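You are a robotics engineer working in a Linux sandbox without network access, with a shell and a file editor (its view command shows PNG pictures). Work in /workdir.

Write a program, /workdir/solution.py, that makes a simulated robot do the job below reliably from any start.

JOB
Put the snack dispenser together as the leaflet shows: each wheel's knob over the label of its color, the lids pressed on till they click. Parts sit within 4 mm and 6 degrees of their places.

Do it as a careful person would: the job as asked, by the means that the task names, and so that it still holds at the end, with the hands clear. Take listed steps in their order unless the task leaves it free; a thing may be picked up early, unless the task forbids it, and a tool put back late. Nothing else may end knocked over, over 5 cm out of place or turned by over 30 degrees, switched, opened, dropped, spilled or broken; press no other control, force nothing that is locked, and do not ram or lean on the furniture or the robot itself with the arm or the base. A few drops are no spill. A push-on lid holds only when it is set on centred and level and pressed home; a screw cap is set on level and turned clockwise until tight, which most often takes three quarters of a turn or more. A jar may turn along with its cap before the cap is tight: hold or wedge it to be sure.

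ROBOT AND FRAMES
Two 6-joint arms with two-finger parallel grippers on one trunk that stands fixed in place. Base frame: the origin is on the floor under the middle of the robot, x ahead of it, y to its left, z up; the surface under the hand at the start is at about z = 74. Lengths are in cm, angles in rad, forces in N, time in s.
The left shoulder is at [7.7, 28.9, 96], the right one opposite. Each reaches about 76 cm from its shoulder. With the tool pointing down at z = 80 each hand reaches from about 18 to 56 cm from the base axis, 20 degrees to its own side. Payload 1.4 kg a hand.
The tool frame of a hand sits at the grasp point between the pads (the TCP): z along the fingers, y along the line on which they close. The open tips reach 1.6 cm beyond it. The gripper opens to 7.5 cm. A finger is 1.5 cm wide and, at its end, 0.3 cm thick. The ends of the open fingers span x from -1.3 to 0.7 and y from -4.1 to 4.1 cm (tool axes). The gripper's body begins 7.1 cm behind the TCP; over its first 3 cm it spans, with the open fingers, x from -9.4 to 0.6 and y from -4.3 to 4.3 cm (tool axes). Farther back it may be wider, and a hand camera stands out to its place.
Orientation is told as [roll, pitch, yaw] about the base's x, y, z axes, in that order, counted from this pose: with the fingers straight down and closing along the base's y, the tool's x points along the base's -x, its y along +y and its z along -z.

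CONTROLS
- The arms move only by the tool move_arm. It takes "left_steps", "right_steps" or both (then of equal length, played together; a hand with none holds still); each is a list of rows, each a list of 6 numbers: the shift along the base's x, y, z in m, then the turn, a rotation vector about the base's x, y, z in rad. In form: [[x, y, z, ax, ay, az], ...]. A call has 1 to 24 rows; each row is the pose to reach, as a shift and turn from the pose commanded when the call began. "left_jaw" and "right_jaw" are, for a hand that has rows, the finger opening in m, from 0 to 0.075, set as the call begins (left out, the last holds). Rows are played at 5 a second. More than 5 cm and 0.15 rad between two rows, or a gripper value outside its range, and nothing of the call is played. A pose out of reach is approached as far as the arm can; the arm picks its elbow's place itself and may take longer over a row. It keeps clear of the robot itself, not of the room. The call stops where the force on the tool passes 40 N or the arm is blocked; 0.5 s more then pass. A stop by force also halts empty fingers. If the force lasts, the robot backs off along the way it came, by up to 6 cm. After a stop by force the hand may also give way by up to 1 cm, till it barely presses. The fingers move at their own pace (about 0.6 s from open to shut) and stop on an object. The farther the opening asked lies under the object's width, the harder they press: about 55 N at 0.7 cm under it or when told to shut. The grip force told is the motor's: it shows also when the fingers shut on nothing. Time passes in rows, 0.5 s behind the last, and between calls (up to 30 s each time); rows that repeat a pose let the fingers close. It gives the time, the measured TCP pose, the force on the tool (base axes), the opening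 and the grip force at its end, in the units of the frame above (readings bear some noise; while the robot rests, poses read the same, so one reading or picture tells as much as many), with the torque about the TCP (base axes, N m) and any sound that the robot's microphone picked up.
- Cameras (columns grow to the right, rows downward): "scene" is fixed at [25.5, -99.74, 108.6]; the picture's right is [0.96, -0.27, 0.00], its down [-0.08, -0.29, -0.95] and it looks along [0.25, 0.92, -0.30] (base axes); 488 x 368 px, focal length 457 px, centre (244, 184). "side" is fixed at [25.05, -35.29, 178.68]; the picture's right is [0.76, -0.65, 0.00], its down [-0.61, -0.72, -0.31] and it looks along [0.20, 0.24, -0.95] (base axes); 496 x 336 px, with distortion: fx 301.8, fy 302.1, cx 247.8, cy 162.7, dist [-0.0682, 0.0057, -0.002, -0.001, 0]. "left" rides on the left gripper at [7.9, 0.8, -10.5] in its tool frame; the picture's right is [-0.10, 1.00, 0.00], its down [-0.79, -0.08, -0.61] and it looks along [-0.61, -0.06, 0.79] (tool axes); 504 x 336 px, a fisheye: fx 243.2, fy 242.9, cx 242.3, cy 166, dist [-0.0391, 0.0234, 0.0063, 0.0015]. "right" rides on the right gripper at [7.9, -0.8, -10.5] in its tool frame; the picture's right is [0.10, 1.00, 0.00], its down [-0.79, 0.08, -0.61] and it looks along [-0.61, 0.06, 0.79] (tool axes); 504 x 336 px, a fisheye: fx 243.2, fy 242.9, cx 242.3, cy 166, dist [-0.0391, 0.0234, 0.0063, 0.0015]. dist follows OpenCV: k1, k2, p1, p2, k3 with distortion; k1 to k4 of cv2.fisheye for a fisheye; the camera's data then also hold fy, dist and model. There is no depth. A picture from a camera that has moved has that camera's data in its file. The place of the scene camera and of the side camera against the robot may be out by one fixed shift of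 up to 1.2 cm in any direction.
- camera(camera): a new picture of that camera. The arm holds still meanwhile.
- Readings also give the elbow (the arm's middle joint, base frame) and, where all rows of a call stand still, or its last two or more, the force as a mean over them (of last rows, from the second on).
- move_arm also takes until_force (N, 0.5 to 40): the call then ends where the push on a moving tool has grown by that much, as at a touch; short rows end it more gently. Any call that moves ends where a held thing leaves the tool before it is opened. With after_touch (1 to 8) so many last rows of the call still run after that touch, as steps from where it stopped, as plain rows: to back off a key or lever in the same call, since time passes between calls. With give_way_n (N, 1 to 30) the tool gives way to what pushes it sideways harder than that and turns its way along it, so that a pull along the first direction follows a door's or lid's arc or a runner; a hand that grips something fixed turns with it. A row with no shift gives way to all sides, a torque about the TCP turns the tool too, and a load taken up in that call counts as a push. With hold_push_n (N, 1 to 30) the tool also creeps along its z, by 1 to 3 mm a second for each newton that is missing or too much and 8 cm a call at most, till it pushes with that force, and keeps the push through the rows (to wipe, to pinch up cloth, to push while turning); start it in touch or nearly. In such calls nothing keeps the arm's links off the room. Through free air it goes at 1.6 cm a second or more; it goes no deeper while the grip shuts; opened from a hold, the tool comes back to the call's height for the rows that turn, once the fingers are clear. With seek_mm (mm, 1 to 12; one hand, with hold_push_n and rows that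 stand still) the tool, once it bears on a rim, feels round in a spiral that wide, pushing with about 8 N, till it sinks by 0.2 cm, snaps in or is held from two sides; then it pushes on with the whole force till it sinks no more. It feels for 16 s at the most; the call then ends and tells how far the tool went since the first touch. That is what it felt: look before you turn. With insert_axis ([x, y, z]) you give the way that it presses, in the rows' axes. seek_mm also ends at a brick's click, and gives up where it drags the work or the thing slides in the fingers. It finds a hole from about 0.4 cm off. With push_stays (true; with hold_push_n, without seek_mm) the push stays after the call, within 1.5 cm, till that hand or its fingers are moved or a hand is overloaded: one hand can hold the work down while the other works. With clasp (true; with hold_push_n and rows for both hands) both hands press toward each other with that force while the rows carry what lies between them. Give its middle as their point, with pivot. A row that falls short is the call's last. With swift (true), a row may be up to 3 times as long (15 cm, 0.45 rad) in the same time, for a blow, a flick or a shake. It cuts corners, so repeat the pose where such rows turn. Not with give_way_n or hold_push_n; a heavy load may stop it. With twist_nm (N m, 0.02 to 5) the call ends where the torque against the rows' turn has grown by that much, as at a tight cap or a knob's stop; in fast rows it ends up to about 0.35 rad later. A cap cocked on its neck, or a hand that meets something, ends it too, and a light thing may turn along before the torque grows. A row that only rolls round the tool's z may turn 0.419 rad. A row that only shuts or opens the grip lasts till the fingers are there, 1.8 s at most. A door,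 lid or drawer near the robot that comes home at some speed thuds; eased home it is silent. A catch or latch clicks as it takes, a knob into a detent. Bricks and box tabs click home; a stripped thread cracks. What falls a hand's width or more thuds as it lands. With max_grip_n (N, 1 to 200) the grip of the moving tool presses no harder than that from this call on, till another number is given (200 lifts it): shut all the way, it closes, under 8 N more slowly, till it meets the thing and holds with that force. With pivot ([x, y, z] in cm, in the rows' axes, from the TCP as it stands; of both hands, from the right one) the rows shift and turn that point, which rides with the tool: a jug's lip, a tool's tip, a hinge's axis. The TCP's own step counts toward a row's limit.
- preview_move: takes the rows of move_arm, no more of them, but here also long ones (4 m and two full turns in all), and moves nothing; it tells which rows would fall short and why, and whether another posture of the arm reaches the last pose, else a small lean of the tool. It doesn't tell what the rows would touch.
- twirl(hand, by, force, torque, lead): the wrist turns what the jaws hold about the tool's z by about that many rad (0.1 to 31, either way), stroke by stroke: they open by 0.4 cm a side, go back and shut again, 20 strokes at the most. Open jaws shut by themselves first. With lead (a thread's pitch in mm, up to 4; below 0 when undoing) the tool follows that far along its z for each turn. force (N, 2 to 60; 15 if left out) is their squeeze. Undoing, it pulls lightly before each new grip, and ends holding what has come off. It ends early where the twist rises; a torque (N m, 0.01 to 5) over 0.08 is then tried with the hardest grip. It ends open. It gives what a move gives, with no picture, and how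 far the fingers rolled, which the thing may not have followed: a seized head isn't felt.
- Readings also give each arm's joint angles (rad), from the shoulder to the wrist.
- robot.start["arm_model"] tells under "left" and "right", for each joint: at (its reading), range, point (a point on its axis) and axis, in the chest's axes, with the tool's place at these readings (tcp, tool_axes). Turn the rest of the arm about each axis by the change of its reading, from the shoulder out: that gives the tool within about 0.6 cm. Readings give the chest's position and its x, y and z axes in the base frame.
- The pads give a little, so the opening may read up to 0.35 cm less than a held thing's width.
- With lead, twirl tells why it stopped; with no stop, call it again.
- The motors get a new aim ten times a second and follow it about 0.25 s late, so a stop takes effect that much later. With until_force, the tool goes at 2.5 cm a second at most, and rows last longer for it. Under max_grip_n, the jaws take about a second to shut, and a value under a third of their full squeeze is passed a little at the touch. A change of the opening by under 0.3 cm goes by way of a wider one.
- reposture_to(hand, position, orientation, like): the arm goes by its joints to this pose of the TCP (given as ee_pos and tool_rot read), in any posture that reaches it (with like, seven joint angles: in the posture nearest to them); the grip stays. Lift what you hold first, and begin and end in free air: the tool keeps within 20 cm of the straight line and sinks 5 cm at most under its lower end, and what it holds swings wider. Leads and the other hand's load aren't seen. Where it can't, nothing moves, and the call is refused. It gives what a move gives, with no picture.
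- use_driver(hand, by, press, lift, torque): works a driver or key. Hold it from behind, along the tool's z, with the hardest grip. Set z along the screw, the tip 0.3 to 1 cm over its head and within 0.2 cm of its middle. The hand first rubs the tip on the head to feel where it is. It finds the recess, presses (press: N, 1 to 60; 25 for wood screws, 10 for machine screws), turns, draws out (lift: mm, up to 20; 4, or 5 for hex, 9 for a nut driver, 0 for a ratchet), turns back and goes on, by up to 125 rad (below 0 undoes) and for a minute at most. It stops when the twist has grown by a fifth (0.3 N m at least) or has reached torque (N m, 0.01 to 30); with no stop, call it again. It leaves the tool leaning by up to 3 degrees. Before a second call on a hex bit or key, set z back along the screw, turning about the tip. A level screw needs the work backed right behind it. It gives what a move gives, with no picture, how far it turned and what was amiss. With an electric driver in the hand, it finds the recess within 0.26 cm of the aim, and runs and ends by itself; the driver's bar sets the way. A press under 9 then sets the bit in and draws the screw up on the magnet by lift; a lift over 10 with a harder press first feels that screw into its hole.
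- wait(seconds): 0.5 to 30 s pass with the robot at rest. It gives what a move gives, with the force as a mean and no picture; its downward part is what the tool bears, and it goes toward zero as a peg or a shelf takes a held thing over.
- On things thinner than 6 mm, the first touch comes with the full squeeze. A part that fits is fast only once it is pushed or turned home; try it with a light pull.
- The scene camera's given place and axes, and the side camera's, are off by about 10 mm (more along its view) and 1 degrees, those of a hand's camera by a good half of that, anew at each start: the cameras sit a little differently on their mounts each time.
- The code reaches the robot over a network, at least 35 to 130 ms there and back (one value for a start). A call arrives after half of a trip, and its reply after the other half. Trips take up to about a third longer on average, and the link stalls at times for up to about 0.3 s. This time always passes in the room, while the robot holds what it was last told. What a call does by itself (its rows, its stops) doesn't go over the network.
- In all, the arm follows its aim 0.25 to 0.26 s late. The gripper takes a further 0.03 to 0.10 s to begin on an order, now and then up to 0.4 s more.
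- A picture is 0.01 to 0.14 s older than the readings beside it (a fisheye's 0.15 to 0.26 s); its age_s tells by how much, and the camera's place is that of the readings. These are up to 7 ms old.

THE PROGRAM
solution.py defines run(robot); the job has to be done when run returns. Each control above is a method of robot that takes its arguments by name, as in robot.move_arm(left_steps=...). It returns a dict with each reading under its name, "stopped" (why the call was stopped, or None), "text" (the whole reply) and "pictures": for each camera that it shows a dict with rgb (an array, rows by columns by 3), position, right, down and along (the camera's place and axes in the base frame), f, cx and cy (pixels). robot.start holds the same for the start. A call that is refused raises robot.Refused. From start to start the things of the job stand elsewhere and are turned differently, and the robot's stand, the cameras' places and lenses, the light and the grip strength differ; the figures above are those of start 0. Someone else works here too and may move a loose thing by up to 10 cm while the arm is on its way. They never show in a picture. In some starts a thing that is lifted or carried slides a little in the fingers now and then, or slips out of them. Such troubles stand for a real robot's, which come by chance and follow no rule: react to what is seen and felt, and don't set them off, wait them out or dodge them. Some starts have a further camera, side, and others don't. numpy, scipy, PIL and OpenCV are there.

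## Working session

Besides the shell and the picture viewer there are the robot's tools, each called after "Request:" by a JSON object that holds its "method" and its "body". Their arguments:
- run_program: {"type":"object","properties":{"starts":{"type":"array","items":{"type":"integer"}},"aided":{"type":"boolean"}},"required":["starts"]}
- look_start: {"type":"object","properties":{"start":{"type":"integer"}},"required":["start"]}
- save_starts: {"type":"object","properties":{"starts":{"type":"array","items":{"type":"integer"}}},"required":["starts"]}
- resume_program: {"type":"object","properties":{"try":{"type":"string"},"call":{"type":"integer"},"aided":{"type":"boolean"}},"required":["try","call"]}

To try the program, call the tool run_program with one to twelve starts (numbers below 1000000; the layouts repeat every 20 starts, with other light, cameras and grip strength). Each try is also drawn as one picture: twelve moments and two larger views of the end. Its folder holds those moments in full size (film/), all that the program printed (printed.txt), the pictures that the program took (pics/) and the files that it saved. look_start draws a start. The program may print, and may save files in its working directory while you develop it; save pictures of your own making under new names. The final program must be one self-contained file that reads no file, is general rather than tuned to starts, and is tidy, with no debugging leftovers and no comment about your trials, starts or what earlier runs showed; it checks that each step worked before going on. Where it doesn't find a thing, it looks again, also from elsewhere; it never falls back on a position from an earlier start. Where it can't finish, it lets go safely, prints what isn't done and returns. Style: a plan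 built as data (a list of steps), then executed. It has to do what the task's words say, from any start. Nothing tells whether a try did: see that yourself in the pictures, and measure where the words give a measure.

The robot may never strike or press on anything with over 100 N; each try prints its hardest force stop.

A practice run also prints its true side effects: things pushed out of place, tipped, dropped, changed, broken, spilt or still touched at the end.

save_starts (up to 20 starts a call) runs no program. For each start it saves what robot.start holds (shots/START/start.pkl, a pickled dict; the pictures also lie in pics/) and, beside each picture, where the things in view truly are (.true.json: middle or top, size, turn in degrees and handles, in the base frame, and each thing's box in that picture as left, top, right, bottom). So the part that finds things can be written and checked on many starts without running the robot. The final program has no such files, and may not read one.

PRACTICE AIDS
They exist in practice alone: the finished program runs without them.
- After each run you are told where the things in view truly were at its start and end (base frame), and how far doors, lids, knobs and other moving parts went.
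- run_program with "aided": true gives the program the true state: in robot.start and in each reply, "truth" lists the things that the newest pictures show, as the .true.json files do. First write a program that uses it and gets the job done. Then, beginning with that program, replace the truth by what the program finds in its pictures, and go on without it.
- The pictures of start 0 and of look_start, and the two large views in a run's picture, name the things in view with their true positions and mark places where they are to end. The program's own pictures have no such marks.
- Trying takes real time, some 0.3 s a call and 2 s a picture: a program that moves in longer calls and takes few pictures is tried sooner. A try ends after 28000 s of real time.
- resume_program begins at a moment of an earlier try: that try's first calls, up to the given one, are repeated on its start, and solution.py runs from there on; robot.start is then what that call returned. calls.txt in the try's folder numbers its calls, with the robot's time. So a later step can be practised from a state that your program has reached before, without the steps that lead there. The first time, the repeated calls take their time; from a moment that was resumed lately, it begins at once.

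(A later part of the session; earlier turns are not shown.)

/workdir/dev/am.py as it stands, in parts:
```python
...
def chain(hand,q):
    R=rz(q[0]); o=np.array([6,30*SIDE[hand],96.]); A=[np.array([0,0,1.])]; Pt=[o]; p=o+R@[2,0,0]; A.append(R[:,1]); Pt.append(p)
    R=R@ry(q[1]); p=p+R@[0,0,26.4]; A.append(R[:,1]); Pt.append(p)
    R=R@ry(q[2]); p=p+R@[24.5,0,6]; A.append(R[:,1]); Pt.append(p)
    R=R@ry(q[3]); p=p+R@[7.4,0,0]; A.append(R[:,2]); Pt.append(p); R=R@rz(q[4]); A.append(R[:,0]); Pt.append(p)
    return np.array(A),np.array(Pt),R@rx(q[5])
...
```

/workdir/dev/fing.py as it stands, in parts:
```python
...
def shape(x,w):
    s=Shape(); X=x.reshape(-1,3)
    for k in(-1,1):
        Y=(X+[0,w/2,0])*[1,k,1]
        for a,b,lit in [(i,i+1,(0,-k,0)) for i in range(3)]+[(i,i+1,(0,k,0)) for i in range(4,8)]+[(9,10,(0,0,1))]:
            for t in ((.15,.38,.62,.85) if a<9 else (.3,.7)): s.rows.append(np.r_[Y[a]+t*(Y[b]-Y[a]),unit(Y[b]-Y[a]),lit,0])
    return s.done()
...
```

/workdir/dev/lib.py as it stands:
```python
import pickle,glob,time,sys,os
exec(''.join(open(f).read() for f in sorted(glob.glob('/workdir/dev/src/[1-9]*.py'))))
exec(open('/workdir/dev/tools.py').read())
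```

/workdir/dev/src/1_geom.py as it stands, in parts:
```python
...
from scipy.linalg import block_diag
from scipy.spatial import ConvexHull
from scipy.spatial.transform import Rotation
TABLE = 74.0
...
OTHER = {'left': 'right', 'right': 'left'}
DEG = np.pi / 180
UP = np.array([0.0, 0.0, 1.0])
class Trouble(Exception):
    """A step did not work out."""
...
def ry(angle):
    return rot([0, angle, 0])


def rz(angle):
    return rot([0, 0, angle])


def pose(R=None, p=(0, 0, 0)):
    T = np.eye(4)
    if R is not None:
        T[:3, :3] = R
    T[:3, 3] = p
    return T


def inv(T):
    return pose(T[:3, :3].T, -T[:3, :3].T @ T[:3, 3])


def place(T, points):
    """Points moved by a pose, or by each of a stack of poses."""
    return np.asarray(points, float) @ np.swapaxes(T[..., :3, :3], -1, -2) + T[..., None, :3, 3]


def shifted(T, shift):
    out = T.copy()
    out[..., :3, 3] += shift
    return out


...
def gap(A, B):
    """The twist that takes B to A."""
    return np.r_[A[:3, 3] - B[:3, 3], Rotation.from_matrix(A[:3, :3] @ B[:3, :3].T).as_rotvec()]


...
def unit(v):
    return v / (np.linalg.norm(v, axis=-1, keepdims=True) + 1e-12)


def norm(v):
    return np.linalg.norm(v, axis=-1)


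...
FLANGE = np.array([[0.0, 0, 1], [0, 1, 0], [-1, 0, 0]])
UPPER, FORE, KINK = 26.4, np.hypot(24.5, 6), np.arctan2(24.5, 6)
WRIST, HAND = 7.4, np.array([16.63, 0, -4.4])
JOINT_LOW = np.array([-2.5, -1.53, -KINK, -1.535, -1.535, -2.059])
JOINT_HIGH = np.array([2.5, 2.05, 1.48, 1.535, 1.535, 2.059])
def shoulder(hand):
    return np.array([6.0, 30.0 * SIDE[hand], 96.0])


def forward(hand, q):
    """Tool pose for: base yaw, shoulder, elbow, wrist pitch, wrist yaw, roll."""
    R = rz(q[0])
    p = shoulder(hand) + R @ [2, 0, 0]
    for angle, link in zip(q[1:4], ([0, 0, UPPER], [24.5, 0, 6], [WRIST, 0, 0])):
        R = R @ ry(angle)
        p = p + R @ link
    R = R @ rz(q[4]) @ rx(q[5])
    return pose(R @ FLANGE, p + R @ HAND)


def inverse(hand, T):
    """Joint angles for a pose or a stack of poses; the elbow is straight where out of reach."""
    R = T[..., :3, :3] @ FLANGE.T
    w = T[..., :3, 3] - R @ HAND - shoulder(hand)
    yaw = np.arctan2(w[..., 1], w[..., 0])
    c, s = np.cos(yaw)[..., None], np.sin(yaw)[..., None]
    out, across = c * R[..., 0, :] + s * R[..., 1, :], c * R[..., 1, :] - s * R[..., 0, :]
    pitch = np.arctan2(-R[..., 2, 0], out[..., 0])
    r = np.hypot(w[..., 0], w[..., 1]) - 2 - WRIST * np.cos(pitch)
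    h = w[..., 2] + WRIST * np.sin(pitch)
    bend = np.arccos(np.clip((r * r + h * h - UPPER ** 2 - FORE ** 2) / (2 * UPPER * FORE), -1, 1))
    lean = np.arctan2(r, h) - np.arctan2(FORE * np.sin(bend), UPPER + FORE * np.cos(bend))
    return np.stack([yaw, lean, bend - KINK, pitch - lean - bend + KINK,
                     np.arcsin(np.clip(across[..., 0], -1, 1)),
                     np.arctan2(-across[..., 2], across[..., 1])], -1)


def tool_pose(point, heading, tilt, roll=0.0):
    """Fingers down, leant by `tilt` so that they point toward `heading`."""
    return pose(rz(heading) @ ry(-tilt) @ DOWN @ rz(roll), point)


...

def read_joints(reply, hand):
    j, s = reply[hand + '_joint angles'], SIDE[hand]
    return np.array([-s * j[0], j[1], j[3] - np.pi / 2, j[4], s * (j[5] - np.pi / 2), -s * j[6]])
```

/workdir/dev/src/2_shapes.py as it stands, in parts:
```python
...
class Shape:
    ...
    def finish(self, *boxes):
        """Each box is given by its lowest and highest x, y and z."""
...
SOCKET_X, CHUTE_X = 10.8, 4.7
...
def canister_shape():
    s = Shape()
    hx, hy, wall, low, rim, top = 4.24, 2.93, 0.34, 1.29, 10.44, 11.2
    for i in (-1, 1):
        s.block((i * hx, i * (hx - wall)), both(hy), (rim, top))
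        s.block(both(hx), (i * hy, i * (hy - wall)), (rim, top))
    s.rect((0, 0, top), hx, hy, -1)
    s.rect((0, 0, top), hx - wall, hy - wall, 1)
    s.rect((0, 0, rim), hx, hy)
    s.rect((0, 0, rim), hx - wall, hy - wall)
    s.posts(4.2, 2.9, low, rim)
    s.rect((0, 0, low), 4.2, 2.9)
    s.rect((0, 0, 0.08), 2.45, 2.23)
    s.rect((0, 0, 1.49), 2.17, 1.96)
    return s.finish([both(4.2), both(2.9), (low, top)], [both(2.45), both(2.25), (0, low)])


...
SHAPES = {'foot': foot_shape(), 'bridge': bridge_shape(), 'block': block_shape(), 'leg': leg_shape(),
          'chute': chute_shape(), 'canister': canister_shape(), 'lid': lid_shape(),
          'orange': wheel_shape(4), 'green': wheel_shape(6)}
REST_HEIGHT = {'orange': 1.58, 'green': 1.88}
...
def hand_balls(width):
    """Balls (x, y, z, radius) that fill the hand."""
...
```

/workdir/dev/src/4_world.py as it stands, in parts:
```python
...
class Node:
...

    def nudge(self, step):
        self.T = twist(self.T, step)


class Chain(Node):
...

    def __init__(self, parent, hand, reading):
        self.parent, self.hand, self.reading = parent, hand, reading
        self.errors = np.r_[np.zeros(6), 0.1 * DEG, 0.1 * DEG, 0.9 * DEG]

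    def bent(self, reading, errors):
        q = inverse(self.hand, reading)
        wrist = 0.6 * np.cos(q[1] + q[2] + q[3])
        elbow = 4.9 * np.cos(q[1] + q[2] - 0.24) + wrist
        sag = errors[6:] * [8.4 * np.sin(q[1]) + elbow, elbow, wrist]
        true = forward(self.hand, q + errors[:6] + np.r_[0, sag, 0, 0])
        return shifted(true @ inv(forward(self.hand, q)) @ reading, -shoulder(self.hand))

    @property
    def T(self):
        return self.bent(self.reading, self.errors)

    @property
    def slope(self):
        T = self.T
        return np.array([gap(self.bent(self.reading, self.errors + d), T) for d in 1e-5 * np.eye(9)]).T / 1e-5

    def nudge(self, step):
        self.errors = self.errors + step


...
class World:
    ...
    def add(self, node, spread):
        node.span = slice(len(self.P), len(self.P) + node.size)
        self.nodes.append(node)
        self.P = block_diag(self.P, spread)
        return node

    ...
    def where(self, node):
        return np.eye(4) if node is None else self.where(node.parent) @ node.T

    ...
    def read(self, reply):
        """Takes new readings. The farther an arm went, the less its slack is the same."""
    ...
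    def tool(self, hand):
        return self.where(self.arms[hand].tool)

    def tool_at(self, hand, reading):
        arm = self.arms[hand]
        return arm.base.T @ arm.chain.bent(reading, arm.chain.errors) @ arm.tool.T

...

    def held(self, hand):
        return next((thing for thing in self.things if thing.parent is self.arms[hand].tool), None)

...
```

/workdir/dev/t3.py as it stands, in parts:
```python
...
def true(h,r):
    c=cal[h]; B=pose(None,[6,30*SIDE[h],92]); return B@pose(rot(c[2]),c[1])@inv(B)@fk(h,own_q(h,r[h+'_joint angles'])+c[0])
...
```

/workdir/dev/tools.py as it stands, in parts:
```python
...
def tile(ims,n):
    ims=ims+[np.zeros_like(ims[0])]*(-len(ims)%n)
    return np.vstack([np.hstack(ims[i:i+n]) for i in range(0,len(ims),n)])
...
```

View /workdir/v/a.png

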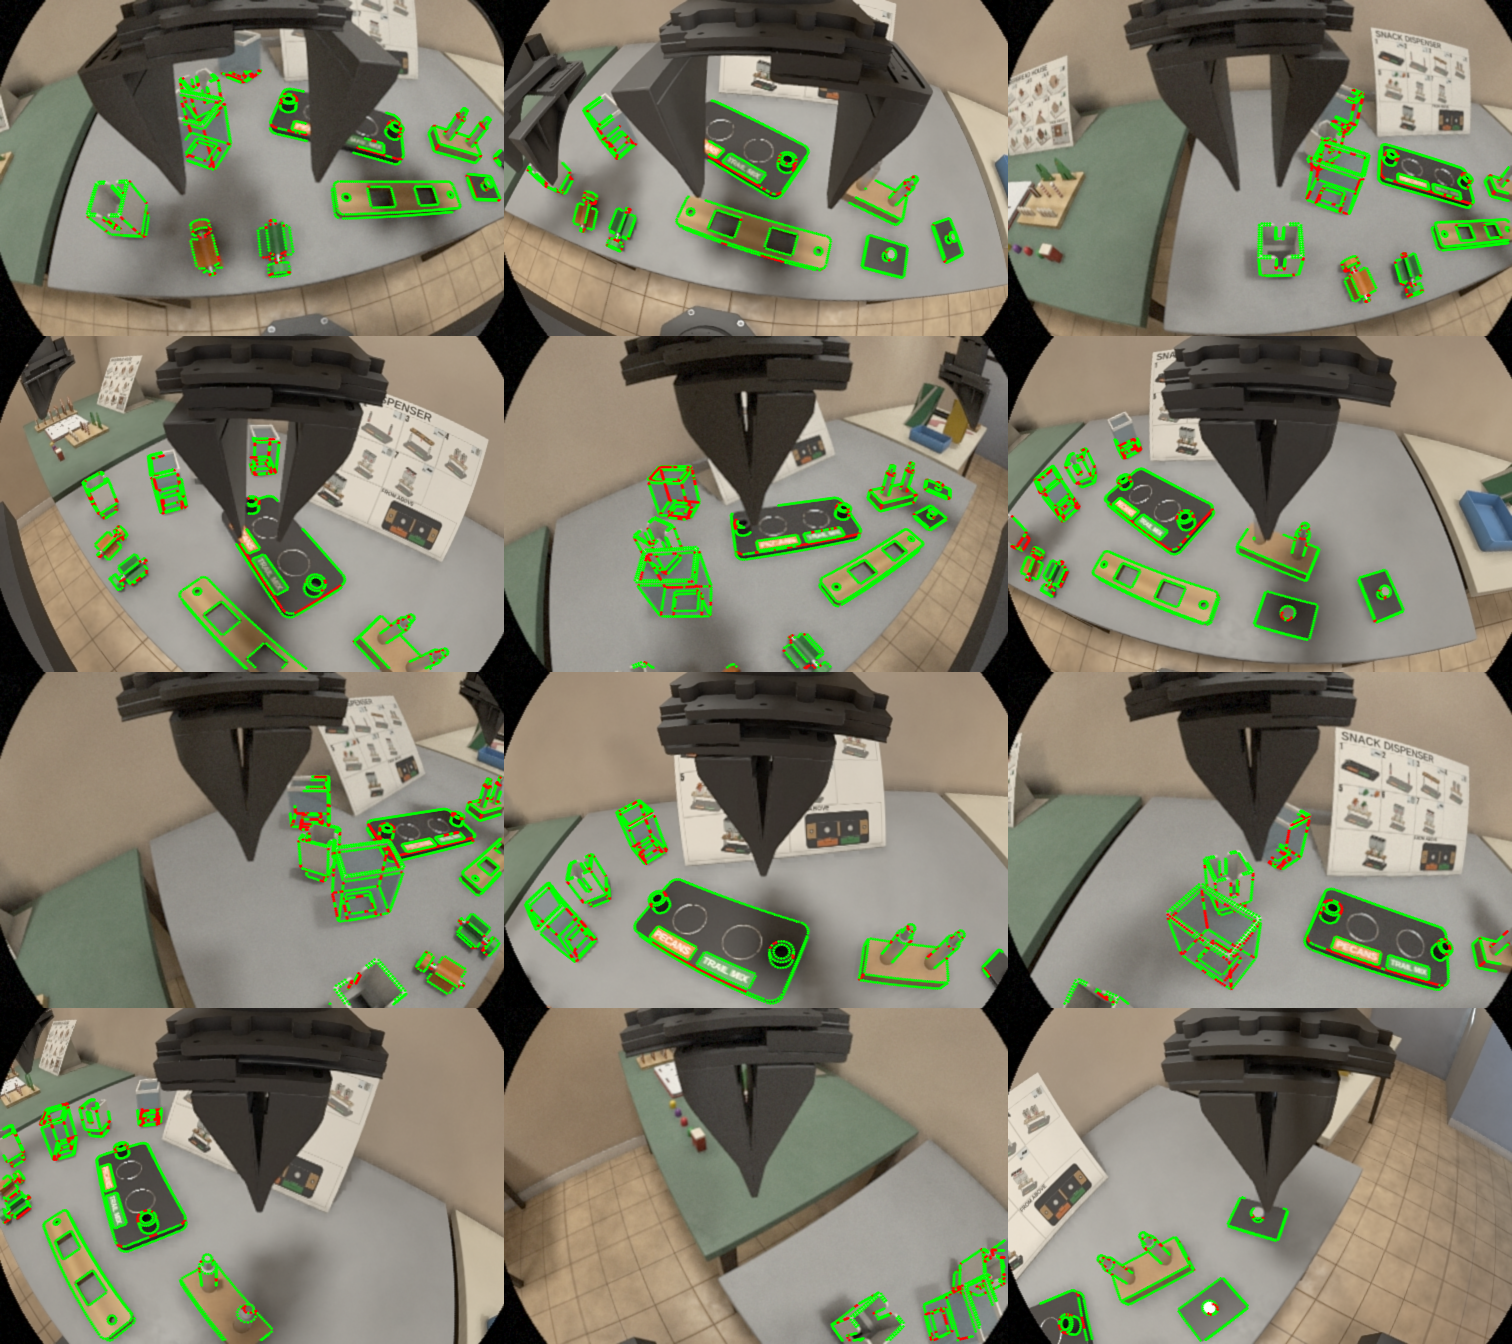

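```bash
cd /workdir/dev/src; python3 - <<'EOF'
s=open('1_geom.py').read()
a=s.index('def forward(hand, q):'); b=s.index('def inverse(hand, T):')
s=s[:a]+'''def skeleton(hand, q):
    """Elbow and both wrist joints for: base yaw, shoulder, elbow, wrist pitch, wrist yaw, roll."""
    angles = np.cumsum(q[..., 1:4], -1) + [0, KINK, np.pi / 2]
    out = 2 + np.cumsum([UPPER, FORE, WRIST] * np.sin(angles), -1)
    up = np.cumsum([UPPER, FORE, WRIST] * np.cos(angles), -1)
    return shoulder(hand) + np.stack([out * np.cos(q[..., :1]), out * np.sin(q[..., :1]), up], -1)


def forward(hand, q):
    """Tool pose for joint angles, or for rows of them."""
    arm = Rotation.from_euler('ZY', np.stack([q[..., 0], q[..., 1:4].sum(-1)], -1))
    R = (arm * Rotation.from_euler('ZX', q[..., 4:])).as_matrix()
    T = np.zeros(q.shape[:-1] + (4, 4))
    T[..., :3, :3], T[..., :3, 3], T[..., 3, 3] = R @ FLANGE, skeleton(hand, q)[..., 2, :] + R @ HAND, 1
    return T


def sag_torques(q):
    """What gravity puts on shoulder, elbow and wrist pitch, in N m."""
    wrist = 0.6 * np.cos(q[..., 1:4].sum(-1))
    elbow = 4.9 * np.cos(q[..., 1] + q[..., 2] - 0.24) + wrist
    return np.stack([8.4 * np.sin(q[..., 1]) + elbow, elbow, wrist], -1)


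'''+s[b:]
s=s[:s.index('\n\ndef read_joints')]
open('1_geom.py','w').write(s)
s=open('4_world.py').read()
a=s.index('    def __init__(self, parent, hand, reading):'); b=s.index('    def nudge(self, step):\n        self.errors')
s=s[:a]+'''    def __init__(self, parent, hand, reading):
        self.parent, self.hand, self.reading = parent, hand, reading
        self.errors = np.r_[np.zeros(6), 0.1 * DEG, 0.1 * DEG, 0.9 * DEG]

    def offsets(self, q, errors):
        sag = errors[..., 6:] * sag_torques(q)
        return errors[..., :6] + sag @ np.eye(6)[1:4]

    def bent(self, q, errors):
        return shifted(forward(self.hand, q + self.offsets(q, errors)), -shoulder(self.hand))

    @property
    def T(self):
        return self.bent(inverse(self.hand, self.reading), self.errors)

    @property
    def slope(self):
        here = self.T
        near = self.bent(inverse(self.hand, self.reading), self.errors + 1e-5 * np.eye(9))
        return np.array([gap(T, here) for T in near]).T / 1e-5

'''+s[b:]
a=s.index('    def tool_at(self, hand, reading):'); b=s.index('    def held(self, hand):')
s=s[:a]+'''    def tool_at(self, hand, q):
        """Where the tool truly is when the joints read q."""
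        arm = self.arms[hand]
        return arm.base.T @ arm.chain.bent(q, arm.chain.errors) @ arm.tool.T

    def joints(self, hand, T):
        """What the joints read when the tool truly is at T."""
        arm = self.arms[hand]
        q = true = inverse(hand, shifted(inv(arm.base.T) @ T @ inv(arm.tool.T), shoulder(hand)))
        for _ in range(3):
            q = true - arm.chain.offsets(q, arm.chain.errors)
        return np.where(true[..., 2:3] > 0.1 - KINK, q, JOINT_LOW)

'''+s[b:]
open('4_world.py','w').write(s)
s=open('2_shapes.py').read()
s=s.replace("""    return s.finish([both(4.2), both(2.9), (low, top)], [both(2.45), both(2.25), (0, low)])""",
"""    return s.finish([both(4.2), both(2.9), (low, 6)], [both(2.45), both(2.25), (0, low)],
                    *[[(x - 0.15, x + 0.15), both(2.9), (6, top)] for x in both(4.07)],
                    *[[both(4.2), (y - 0.15, y + 0.15), (6, top)] for y in both(2.77)])""")
open('2_shapes.py','w').write(s)
EOF
cat > 5_plan.py <<'EOF'


# -------------------------------------------------------------------- grasps

Grasp = namedtuple('Grasp', 'T width opening cost')


def grasp(point, heading, tilt, width, floor, cost=0.0, margin=1.6, turn=np.eye(4)):
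    """The tool's pose on a part, drawn back until the open fingertips are above `floor`."""
    opening = min(7.5, width + margin)
    T = turn @ tool_pose(point, heading * DEG, tilt * DEG)
    tips = place(T, list(product((-0.7, 0.7), both(opening / 2 + 0.3), (1.6,))))
    T = shifted(T, T[:3, 2] * max(0, floor - tips[:, 2].min()) / T[2, 2])
    return Grasp(T, width, opening, cost + ((tilt - 15) / 45) ** 2)


def wheel_grasps(kind):
    floor = 0.3 - REST_HEIGHT[kind]
    out = []
    for roll in (-30, -15, 0, 15, 30):
        turn, cost = pose(ry(roll * DEG)), (roll / 25) ** 2
        for heading, tilts, y in ((-90, (0, -10, -20, -30), -3.15), (90, (30, 37, 44), -3.35)):
            for tilt in tilts:
                ahead = tool_pose((0, 0, 0), heading * DEG, tilt * DEG)[:3, 2]
                out.append(grasp((0, y, 0) - 0.8 * ahead, heading, tilt, 2.5, floor, cost, 1.2, turn))
    span = 4.2 if kind == 'green' else 3.2
    return out + [grasp((0, 0.9, 0.3), heading, tilt, span, floor, 3.0)
                  for heading in (-90, 90) for tilt in (0, 15, 30, 45)]


def canister_grasps():
    out = [grasp(rz(heading * DEG) @ [-2.0 * (tilt > 50), 0, 9], heading, tilt, 5.86, 0)
           for heading in (0, 180) for tilt in range(-30, 81, 10)]
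    for heading, tilt, side in product((90, 270), range(0, 76, 15), (-1, 1)):
        out.append(grasp(rz(heading * DEG) @ [0.5 * (tilt > 50), side * 4.07, 10.4 + 0.3 * (tilt > 50)],
                         heading, tilt, 0.3, 0, 2.0, 2.0))
    return out


AROUND = range(0, 360, 15)
GRASPS = {
    'foot': [grasp((x, 0, 3.3), heading, tilt, 3.1, 2.1)
             for x in both(SOCKET_X) for heading in AROUND for tilt in (0, 15, 30, 45)],
    'leg': [grasp((0, 0, 7), heading, tilt, 2.0, 0, margin=2) for heading in AROUND for tilt in (10, 20, 30, 40, 50)],
    'bridge': [grasp((0, 0, 1.2), heading, tilt, 5.6, 0.3) for heading in (0, 180) for tilt in range(-20, 41, 10)],
    'chute': [grasp((0, 0, 7.2), heading, tilt, width, 0, cost) for tilt in range(-30, 71, 10)
              for heading, width, cost in ((90, 5.6, 0), (270, 5.6, 0), (0, 5.2, 0.5), (180, 5.2, 0.5))],
    'canister': canister_grasps(),
    'lid': [grasp((0, 0, 2.4), heading, tilt, 2.1, 1.25) for heading in AROUND for tilt in (0, 10, 20, 30, 40)],
    'orange': wheel_grasps('orange'),
    'green': wheel_grasps('green'),
}

# Where the parts go in the foot's frame: x, height, how deep they go in, and the turns that look the same.
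Seat = namedtuple('Seat', 'x z depth turns')
HALF_TURN = [pose(), pose(rz(np.pi))]
WHEEL_SEAT = Seat(CHUTE_X, 14.6, 4.4, [pose(ry(a * DEG)) for a in range(-60, 61, 15)])
SEATS = {'leg': Seat(SOCKET_X, 1.8, 2.0, [pose(rz(a * DEG)) for a in AROUND]),
         'bridge': Seat(0.0, 10.3, 2.0, HALF_TURN),
         'chute': Seat(CHUTE_X, 9.5, 2.4, HALF_TURN),
         'orange': WHEEL_SEAT, 'green': WHEEL_SEAT,
         'canister': Seat(CHUTE_X, 17.05, 1.25, HALF_TURN),
         'lid': Seat(CHUTE_X, 27.6, 0.65, HALF_TURN)}


def seat_pose(kind, side):
    return pose(p=(side * SEATS[kind].x, 0, SEATS[kind].z))


# ---------------------------------------------------------- room for the arm

STAND = [[(-40, 15), both(45), (0, 90)], [(-40, 13), both(14), (0, 150)]]
LINK_BALLS = np.array([[1, 0, 0, 5], [0.7, 0.3, 0, 4], [0.4, 0.6, 0, 4], [0, 1, 0, 4.5], [0, 0.5, 0.5, 4], [0, 0, 1, 4]])


class Obstacles:
    """Boxes above the table, from (boxes, pose) pairs."""

    def __init__(self, bodies):
        self.boxes = [(T[:3, :3], place(T, [box.mean(1)])[0], np.diff(box)[:, 0] / 2)
                      for boxes, T in bodies for box in np.array(boxes, float)]

    def clearance(self, centres, radii, most=4.0):
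        """The least gap for each set of balls, the table left aside."""
        least = np.full(len(centres), most)
        if len(centres):
            low, high = centres.min((0, 1)) - most - 5, centres.max((0, 1)) + most + 5
            for R, middle, half in self.boxes:
                if (abs(np.clip(middle, low, high) - middle) < abs(R) @ half).all():
                    out = abs((centres - middle) @ R) - half
                    distance = norm(np.maximum(out, 0)) + np.minimum(out.max(-1), 0)
                    least = np.minimum(least, (distance - radii).min(-1))
        return least


def arm_balls(hand, q, T, opening):
    balls = hand_balls(round(opening, 1))
    links = LINK_BALLS[:, :3] @ skeleton(hand, q)
    return np.concatenate([place(T, balls[:, :3]), links], -2), np.r_[balls[:, 3], LINK_BALLS[:, 3]]


def strain(q):
    """Grows toward the ends of the joints' ranges."""
    spare = np.minimum(q - JOINT_LOW - [0, 0, 0.22, 0, 0, 0], JOINT_HIGH - q).min(-1)
    return np.where(spare > 0.05, 0.01 / np.maximum(spare, 0.05) ** 2, np.inf)


def way_out(T, distance):
    """Tool poses drawn back from a grasp, a little steeper than along the fingers."""
    return shifted(T, distance * unit(0.3 * UP - T[..., :3, 2]))


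class Planner:
    BACK_OFF = 5.0

    def __init__(self, world):
        self.world = world
        self.rng = np.random.default_rng(0)

    def bodies(self, *but):
        return [(thing.shape.boxes, self.world.where(thing)) for thing in self.world.things if thing not in but]

    def costs(self, hand, kind, T, rise, others, mates=(), only=None):
        """For each grasp, the cost of holding a part at T and `rise` above it, and of coming or going empty.

        The hand passes close to the part and its mates, and keeps farther from the others.
        """
        grasps = GRASPS[kind]
        tools = T @ np.array([g.T for g in grasps])
        stages = np.stack([tools, shifted(tools, rise / 2 * UP), shifted(tools, rise * UP)]
                          + [way_out(tools, share * self.BACK_OFF) for share in (0.25, 0.6, 1)], 1)
        q = self.world.joints(hand, stages)
        cost = strain(q).max(1) + (0 if only is None else np.where(only, 0, np.inf))
        openings = np.array([g.opening for g in grasps])
        far, near = Obstacles(list(others) + [(STAND, pose())]), Obstacles(mates)
        own = Obstacles([(SHAPES[kind].boxes, T)])
        for opening in np.unique(openings[np.isfinite(cost)]):
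            k = np.flatnonzero(np.isfinite(cost) & (openings == opening))
            centres, radii = arm_balls(hand, q[k], stages[k], opening)
            every, empty = [c.reshape(len(k), -1, 3) for c in (centres, centres[:, [0, 3, 4, 5]])]
            wide = far.clearance(every, np.tile(radii, 6))
            tight = np.minimum.reduce([near.clearance(every, np.tile(radii, 6)), own.clearance(empty, np.tile(radii, 4)),
                                       (centres[..., 2] - radii).min((1, 2)) - TABLE])
            cost[k] += np.where((wide > 0.4) & (tight > 0.12), 0.8 / wide.clip(0.4) + 0.1 / tight.clip(0.12), np.inf)
        return cost

    def room(self, hand, opening):
        """A function that gives the arm's clearance, with what it holds, for rows of joint angles."""
        world, other = self.world, OTHER[hand]
        held = world.held(hand)
        centres, radii = arm_balls(other, world.joints(other, world.tool(other)), world.tool(other), 7.5)
        cubes = [np.c_[c - r, c + r] for c, r in zip(centres, radii) if r > 2] + [world.tool(other)[:3, 3, None] + both(4)]
        obstacles = Obstacles(self.bodies(held) + [(STAND + cubes, pose())])
        load = place(held.T, held.shape.skin) if held else np.zeros((0, 3))

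        def clearance(q):
            tools = world.tool_at(hand, q)
            centres, radii = arm_balls(hand, q, tools, opening)
            centres, radii = np.concatenate([centres, place(tools, load)], 1), np.r_[radii, np.zeros(len(load))]
            return np.minimum(obstacles.clearance(centres, radii), (centres[..., 2] - radii).min(1) - TABLE)
        return clearance

    def route(self, hand, start, goal, opening):
        """Joint angles from start to goal, one set a row, spaced closer where there is little room."""
        clearance = self.room(hand, opening)
        weights = np.array([45, 45, 35, 22, 20, 12])
        ends = np.array([start, goal])
        at_ends = clearance(ends)

        def leg(a, b):
            q = np.linspace(a, b, 2 + int(norm((b - a) * weights) / 1.5))
            needed = (np.minimum(at_ends - 0.2, 0.7 * at_ends) + 0.12 * norm((q[:, None] - ends) * weights)).min(1)
            return (clearance(q) > np.minimum(needed, 2.5)).all()

        nodes = ends
        for count in (0, 150, 600):
            nodes = np.vstack([nodes, self.via_points(hand, ends, count, clearance)])
            lengths = norm((nodes[:, None] - nodes) * weights) + 4
            free = set()
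            for _ in range(1 + count):
                before = dijkstra(lengths, indices=0, return_predecessors=True)[1]
                path = [1]
                while path[0] > 0:
                    path.insert(0, before[path[0]])
                if path[0] < 0:
                    break
                for i, j in zip(path, path[1:]):
                    if (i, j) not in free and not leg(nodes[i], nodes[j]):
                        lengths[i, j] = lengths[j, i] = 0
                        break
                    free.add((i, j))
                else:
                    return self.paced(hand, nodes[path], clearance)
        raise Trouble('no free way for the %s arm' % hand)

    def via_points(self, hand, ends, count, clearance):
        if not count:
            return np.zeros((0, 6))
        share = self.rng.choice([0, 0, 0, 1, 1, 1, 0.25, 0.5, 0.75], (3 * count, 1))
        tools = self.world.tool_at(hand, ends[0] + share * (ends[1] - ends[0]))
        steps = self.rng.uniform([-1, -0.7, 0], [0.3, 0.7, 1], (3 * count, 3)) * self.rng.uniform(4, 30, (3 * count, 1))
        q = np.clip(self.world.joints(hand, shifted(tools, steps)), JOINT_LOW + [0, 0, 0.1, 0, 0, 0], JOINT_HIGH)
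        q[:, 3:] = np.clip(q[:, 3:], JOINT_LOW[3:] + 0.12, JOINT_HIGH[3:] - 0.12)
        q = q[np.isfinite(strain(q))][:2 * count]
        return q[clearance(q) > 2.7][:count]

    def paced(self, hand, corners, clearance):
        rows = []
        for a, b in zip(corners, corners[1:]):
            q = np.linspace(a, b, 40)
            tools = forward(hand, q)
            steps = np.array([gap(T, before) for T, before in zip(tools[1:], tools)])
            pace = np.clip(clearance(q[1:]), 1, 4) / 4
            time = np.r_[0, np.cumsum(np.maximum(norm(steps[:, :3]) / 4, norm(steps[:, 3:]) / 0.13) / pace + 1e-6)]
            marks = np.linspace(0, time[-1], 2 + int(time[-1]))[1:]
            rows += [a + (b - a) * share for share in np.interp(marks, time, np.linspace(0, 1, 40))] + [b]
        return np.array(rows)
EOF
sed -i 's/^from scipy.spatial import ConvexHull$/from scipy.sparse.csgraph import dijkstra\nfrom scipy.spatial import ConvexHull/' 1_geom.py
cat > /workdir/dev/t5.py <<'EOF'
exec(open('/workdir/dev/lib.py').read())
d=pickle.load(open('/workdir/shots/0/start.pkl','rb')); W=World(d); PL=Planner(W)
ORDER=[('leg',(-1,1)),('bridge',(0,)),('chute',(-1,1)),('orange',(-1,)),('green',(1,)),('canister',(-1,1)),('lid',(-1,1))]
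HANDS={'leg':['right'],'bridge':['left','right'],'lid':['right']}
def site(F):
    mates=[(SHAPES['foot'].boxes,F)]; out=[]
    for kind,sides in ORDER:
        gc=np.array([g.cost for g in GRASPS[kind]]); new=[]
        for sd in sides:
            T=F@seat_pose(kind,sd); oth=[(SHAPES[kind].boxes,F@seat_pose(kind,-sd))] if len(sides)>1 and sd==1 else []
            out.append(min((PL.costs(h,kind,T@R,SEATS[kind].depth+1.5,[],mates+oth)+gc).min() for h in HANDS.get(kind,['left']) for R in (SEATS[kind].turns if kind in('green','orange') else SEATS[kind].turns[:1]+SEATS[kind].turns[1:2]*(kind!='leg'))))
            new.append((SHAPES[kind].boxes,T))
        mates+=new
    return np.array(out)
t0=time.time()
for x,y in((34,0),(40,0),(40,6),(46,0),(52,0)):
    for yaw in range(-180,180,30):
        c=site(pose(rz(yaw*DEG),(x,y,74))); print(x,y,yaw,np.round(c,1).tolist(),round(c.sum(),1))
print(time.time()-t0)
EOF
cd /workdir; python3 dev/t5.py
```

```text
34 0 -180 [0.3, 1.0, 0.7, 0.5, 0.7, 2.3, 2.5, 1.0, 3.0, 0.8, 1.0] 14.0
34 0 -150 [0.4, 0.5, 0.7, 0.4, 1.7, 2.3, 2.5, 2.5, inf, 0.9, 0.9] inf
34 0 -120 [0.5, 0.4, 0.6, 0.4, 1.5, 2.3, inf, 2.5, inf, 1.0, 0.8] inf
34 0 -90 [0.7, 0.3, 0.5, 0.5, 1.3, inf, inf, 0.6, 0.9, 1.0, 0.8] inf
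34 0 -60 [1.4, 0.3, 0.6, 0.5, 1.2, inf, inf, 0.5, 0.7, 1.0, 0.7] inf
34 0 -30 [1.4, 0.3, 0.7, 0.6, 0.8, inf, inf, 1.0, 0.7, 1.0, 0.8] inf
34 0 0 [1.0, 0.3, 0.7, 0.7, 0.5, inf, inf, 2.7, 1.0, 1.0, 0.8] inf
34 0 30 [0.5, 0.4, 0.7, 1.7, 0.4, inf, inf, 2.7, 2.5, 0.9, 0.9] inf
34 0 60 [0.4, 0.5, 0.6, 1.4, 0.4, inf, inf, 2.6, 2.5, 0.8, 1.0] inf
34 0 90 [0.3, 0.7, 0.5, 1.2, 0.5, inf, inf, 0.8, 0.6, 0.8, 1.0] inf
34 0 120 [0.3, 1.4, 0.6, 1.2, 0.5, inf, inf, 0.7, 0.5, 0.7, 1.0] inf
34 0 150 [0.3, 1.4, 0.7, 0.8, 0.6, 2.4, 2.6, 0.7, 1.0, 0.8, 1.0] 12.2
40 0 -180 [0.4, 0.7, 0.5, 0.5, 0.5, 2.3, 2.5, 0.9, 2.7, 0.9, 0.9] 12.7
40 0 -150 [0.4, 0.4, 0.5, 0.4, 0.6, 2.3, 2.5, 2.5, 3.5, 0.9, 0.8] 14.8
40 0 -120 [0.5, 0.3, 0.5, 0.4, 1.0, 2.3, 2.5, 2.5, inf, 0.9, 0.7] inf
40 0 -90 [0.5, 0.3, 0.4, 0.4, 0.9, 2.3, inf, 0.7, inf, 0.9, 0.8] inf
40 0 -60 [0.7, 0.3, 0.5, 0.6, 1.0, inf, inf, 0.5, 0.7, 0.9, 0.8] inf
40 0 -30 [1.0, 0.3, 0.5, 0.6, 1.0, inf, inf, 0.6, 0.7, 0.9, 0.9] inf
40 0 0 [0.7, 0.4, 0.5, 0.5, 0.5, inf, inf, 2.7, 1.2, 0.9, 0.9] inf
40 0 30 [0.4, 0.4, 0.5, 0.6, 0.4, inf, inf, 2.5, 2.8, 0.8, 0.9] inf
40 0 60 [0.3, 0.5, 0.5, 1.0, 0.4, inf, inf, 2.6, 2.5, 0.7, 0.9] inf
40 0 90 [0.3, 0.5, 0.4, 0.9, 0.4, inf, inf, 0.8, 0.7, 0.8, 0.9] inf
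40 0 120 [0.3, 0.7, 0.5, 1.0, 0.6, inf, inf, 0.7, 0.5, 0.8, 0.9] inf
40 0 150 [0.3, 1.0, 0.5, 1.0, 0.6, 2.4, 2.7, 0.7, 0.6, 0.9, 0.9] 11.6
40 6 -180 [0.5, 1.2, 0.4, 0.5, 0.4, 2.3, 2.5, 0.5, 0.6, 1.1, 1.1] 11.2
40 6 -150 [0.7, 0.6, 0.4, 0.4, 0.4, 2.3, 2.5, 1.1, 2.5, 1.8, 1.0] 13.8
40 6 -120 [0.7, 0.4, 0.4, 0.4, 0.5, 2.3, 2.5, 2.5, 3.1, 4.9, 0.9] 18.6
40 6 -90 [0.7, 0.3, 0.4, 0.4, 0.6, 2.3, 2.7, 0.9, 1.0, inf, 0.9] inf
40 6 -60 [0.7, 0.3, 0.4, 0.4, 0.8, 2.8, inf, 0.5, 0.5, 2.0, 0.9] inf
40 6 -30 [1.1, 0.4, 0.4, 0.5, 0.9, inf, inf, 0.5, 0.5, 1.2, 0.9] inf
40 6 0 [1.2, 0.5, 0.4, 0.4, 0.5, inf, inf, 0.6, 0.5, 1.1, 1.1] inf
40 6 30 [0.6, 0.7, 0.4, 0.4, 0.4, inf, inf, 2.5, 2.7, 1.0, 1.8] inf
40 6 60 [0.4, 0.7, 0.4, 0.5, 0.4, inf, inf, 2.5, 2.5, 0.9, 4.9] inf
40 6 90 [0.3, 0.7, 0.4, 0.6, 0.4, inf, inf, 0.7, 0.9, 0.9, inf] inf
40 6 120 [0.3, 0.7, 0.4, 0.8, 0.4, inf, inf, 0.5, 0.5, 0.9, 2.0] inf
40 6 150 [0.4, 1.1, 0.4, 0.9, 0.5, 2.6, inf, 0.5, 0.5, 0.9, 1.2] inf
46 0 -180 [0.6, 0.5, 0.4, 0.8, 0.5, 2.3, 2.5, 1.1, 1.1, 1.2, 0.9] 12.0
46 0 -150 [0.6, 0.4, 0.4, 0.5, 0.5, 2.3, 2.5, 2.8, 2.9, inf, 0.8] inf
46 0 -120 [0.6, 0.3, 0.4, 0.4, 0.6, 2.3, 2.5, 2.6, 3.7, 4.3, 0.8] 18.6
46 0 -90 [0.5, 0.3, 0.4, 0.4, 0.7, 2.3, 2.7, 1.0, inf, 1.1, 0.9] inf
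46 0 -60 [0.5, 0.3, 0.4, 0.6, 1.0, 2.4, inf, 0.5, inf, 0.9, 0.9] inf
46 0 -30 [0.6, 0.5, 0.4, 0.9, 1.0, inf, inf, 0.5, inf, 0.9, 0.9] inf
46 0 0 [0.5, 0.6, 0.4, 0.5, 0.8, inf, inf, 1.1, inf, 0.9, 1.2] inf
46 0 30 [0.4, 0.6, 0.4, 0.5, 0.5, inf, inf, 2.8, 2.9, 0.8, inf] inf
46 0 60 [0.3, 0.6, 0.4, 0.6, 0.4, inf, inf, 2.8, 2.6, 0.8, 4.3] inf
46 0 90 [0.3, 0.5, 0.4, 0.7, 0.4, inf, inf, 1.0, 1.0, 0.9, 1.1] inf
46 0 120 [0.3, 0.5, 0.4, 1.0, 0.6, inf, inf, 0.7, 0.5, 0.9, 0.9] inf
46 0 150 [0.5, 0.6, 0.4, 1.0, 0.9, 2.4, 2.7, 0.7, 0.5, 0.9, 0.9] 11.4
52 0 -180 [1.0, 0.4, 0.5, 1.5, 0.5, 2.3, 2.5, 1.4, 0.9, inf, 0.9] inf
52 0 -150 [1.0, 0.3, 0.5, 0.7, 0.5, 2.3, 2.5, 2.2, 2.8, inf, 0.9] inf
52 0 -120 [1.0, 0.3, 0.5, 0.5, 0.6, 2.3, 2.5, 2.8, 3.2, inf, 0.9] inf
52 0 -90 [0.7, 0.3, 0.7, 0.5, 0.9, 2.3, 2.6, 1.8, inf, inf, 0.9] inf
52 0 -60 [0.5, 0.4, 0.5, 0.7, inf, 2.3, 2.9, 0.7, inf, inf, inf] inf
52 0 -30 [0.4, 0.7, 0.5, 0.9, inf, inf, inf, 0.6, inf, 1.0, inf] inf
52 0 0 [0.4, 1.0, 0.5, 0.5, 1.9, inf, inf, 0.9, inf, 0.9, inf] inf
52 0 30 [0.3, 1.0, 0.5, 0.5, 0.7, inf, inf, 2.8, 3.5, 0.9, inf] inf
52 0 60 [0.3, 1.0, 0.5, 0.6, 0.5, inf, inf, 2.8, 2.8, 0.9, inf] inf
52 0 90 [0.3, 0.7, 0.7, 0.9, 0.5, inf, inf, 1.7, 1.8, 0.9, inf] inf
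52 0 120 [0.4, 0.5, 0.5, 1.4, 0.7, inf, inf, 1.1, 0.7, inf, inf] inf
52 0 150 [0.7, 0.4, 0.5, 1.2, 0.9, 2.8, 2.7, 1.0, 0.6, inf, 1.0] inf
19.59393072128296
```

```bash
cd /workdir; python3 - <<'EOF'
s=open('dev/src/5_plan.py').read()
a=s.index('# Where the parts go'); b=s.index('# ---------------------------------------------------------- room')
s=s[:a]+'''# Where the parts go in the foot's frame, how deep they go in, and the turns that look the same.
Seat = namedtuple('Seat', 'x y z depth turns')
HALF_TURN = [pose(), pose(rz(np.pi))]
WHEEL_SEAT = Seat(CHUTE_X, -0.87, 14.6, 4.2, [pose(ry(a * DEG)) for a in range(-60, 61, 15)])
SEATS = {'leg': Seat(SOCKET_X, 0, 1.8, 2.0, [pose(rz(a * DEG)) for a in AROUND]),
         'bridge': Seat(0, 0, 10.3, 2.0, HALF_TURN),
         'chute': Seat(CHUTE_X, 0, 9.5, 2.4, HALF_TURN),
         'orange': WHEEL_SEAT, 'green': WHEEL_SEAT,
         'canister': Seat(CHUTE_X, 0, 17.05, 1.25, HALF_TURN),
         'lid': Seat(CHUTE_X, 0, 27.6, 0.65, HALF_TURN)}


def seat_pose(kind, side):
    seat = SEATS[kind]
    return pose(p=(side * seat.x, seat.y, seat.z))


'''+s[b:]
open('dev/src/5_plan.py','w').write(s)
s=open('dev/t5.py').read()
s=s.replace("for sd in sides:","for sd in sorted(sides,key=lambda k:-norm((F@seat_pose(kind,k))[:3,3]-shoulder(HANDS.get(kind,['left'])[0]))):").replace("if len(sides)>1 and sd==1","if new")
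s=s[:s.index('for x,y in')]+'''for x,y in((34,0),(40,0),(40,6),(40,-6),(46,0),(46,6),(46,-6),(52,0)):
    cs=[site(pose(rz(yaw*DEG),(x,y,74))) for yaw in range(-180,180,30)]
    print(x,y,[f'{c.sum():.1f}' if np.isfinite(c.sum()) else ''.join('LLBCCWWNNDD'[i] for i in np.flatnonzero(~np.isfinite(c))) for c in cs])
'''
open('dev/t5.py','w').write(s)
EOF
python3 dev/t5.py
```

```text
34 0 ['10.7', 'N', '13.3', 'WW', 'WW', 'WW', 'WW', 'WWN', 'W', '7.5', '8.1', '8.3']
40 0 ['9.5', '11.5', '11.1', '8.2', '8.3', 'W', 'WW', 'WW', 'WW', '6.9', '7.0', '7.5']
40 6 ['7.9', '10.5', '14.7', 'D', '8.0', '8.5', '9.4', 'W', 'WW', 'D', '7.4', '7.3']
40 -6 ['11.7', 'N', 'N', 'W', 'WW', 'WW', 'WW', 'WWN', 'WWN', '7.6', '8.1', '9.3']
46 0 ['8.7', 'D', '14.5', '8.0', '7.5', 'W', 'W', 'WWD', 'WW', '9.3', '6.9', '7.4']
46 6 ['D', 'D', 'D', 'D', 'D', 'D', 'D', 'D', 'WWD', 'D', 'D', 'D']
46 -6 ['11.2', '12.0', '12.0', '9.9', 'W', 'W', 'WW', 'WW', 'WW', '10.3', '7.8', '8.6']
52 0 ['D', 'D', 'D', 'D', 'DD', 'D', 'D', 'WWD', 'WWD', 'WD', 'DD', 'D']
```

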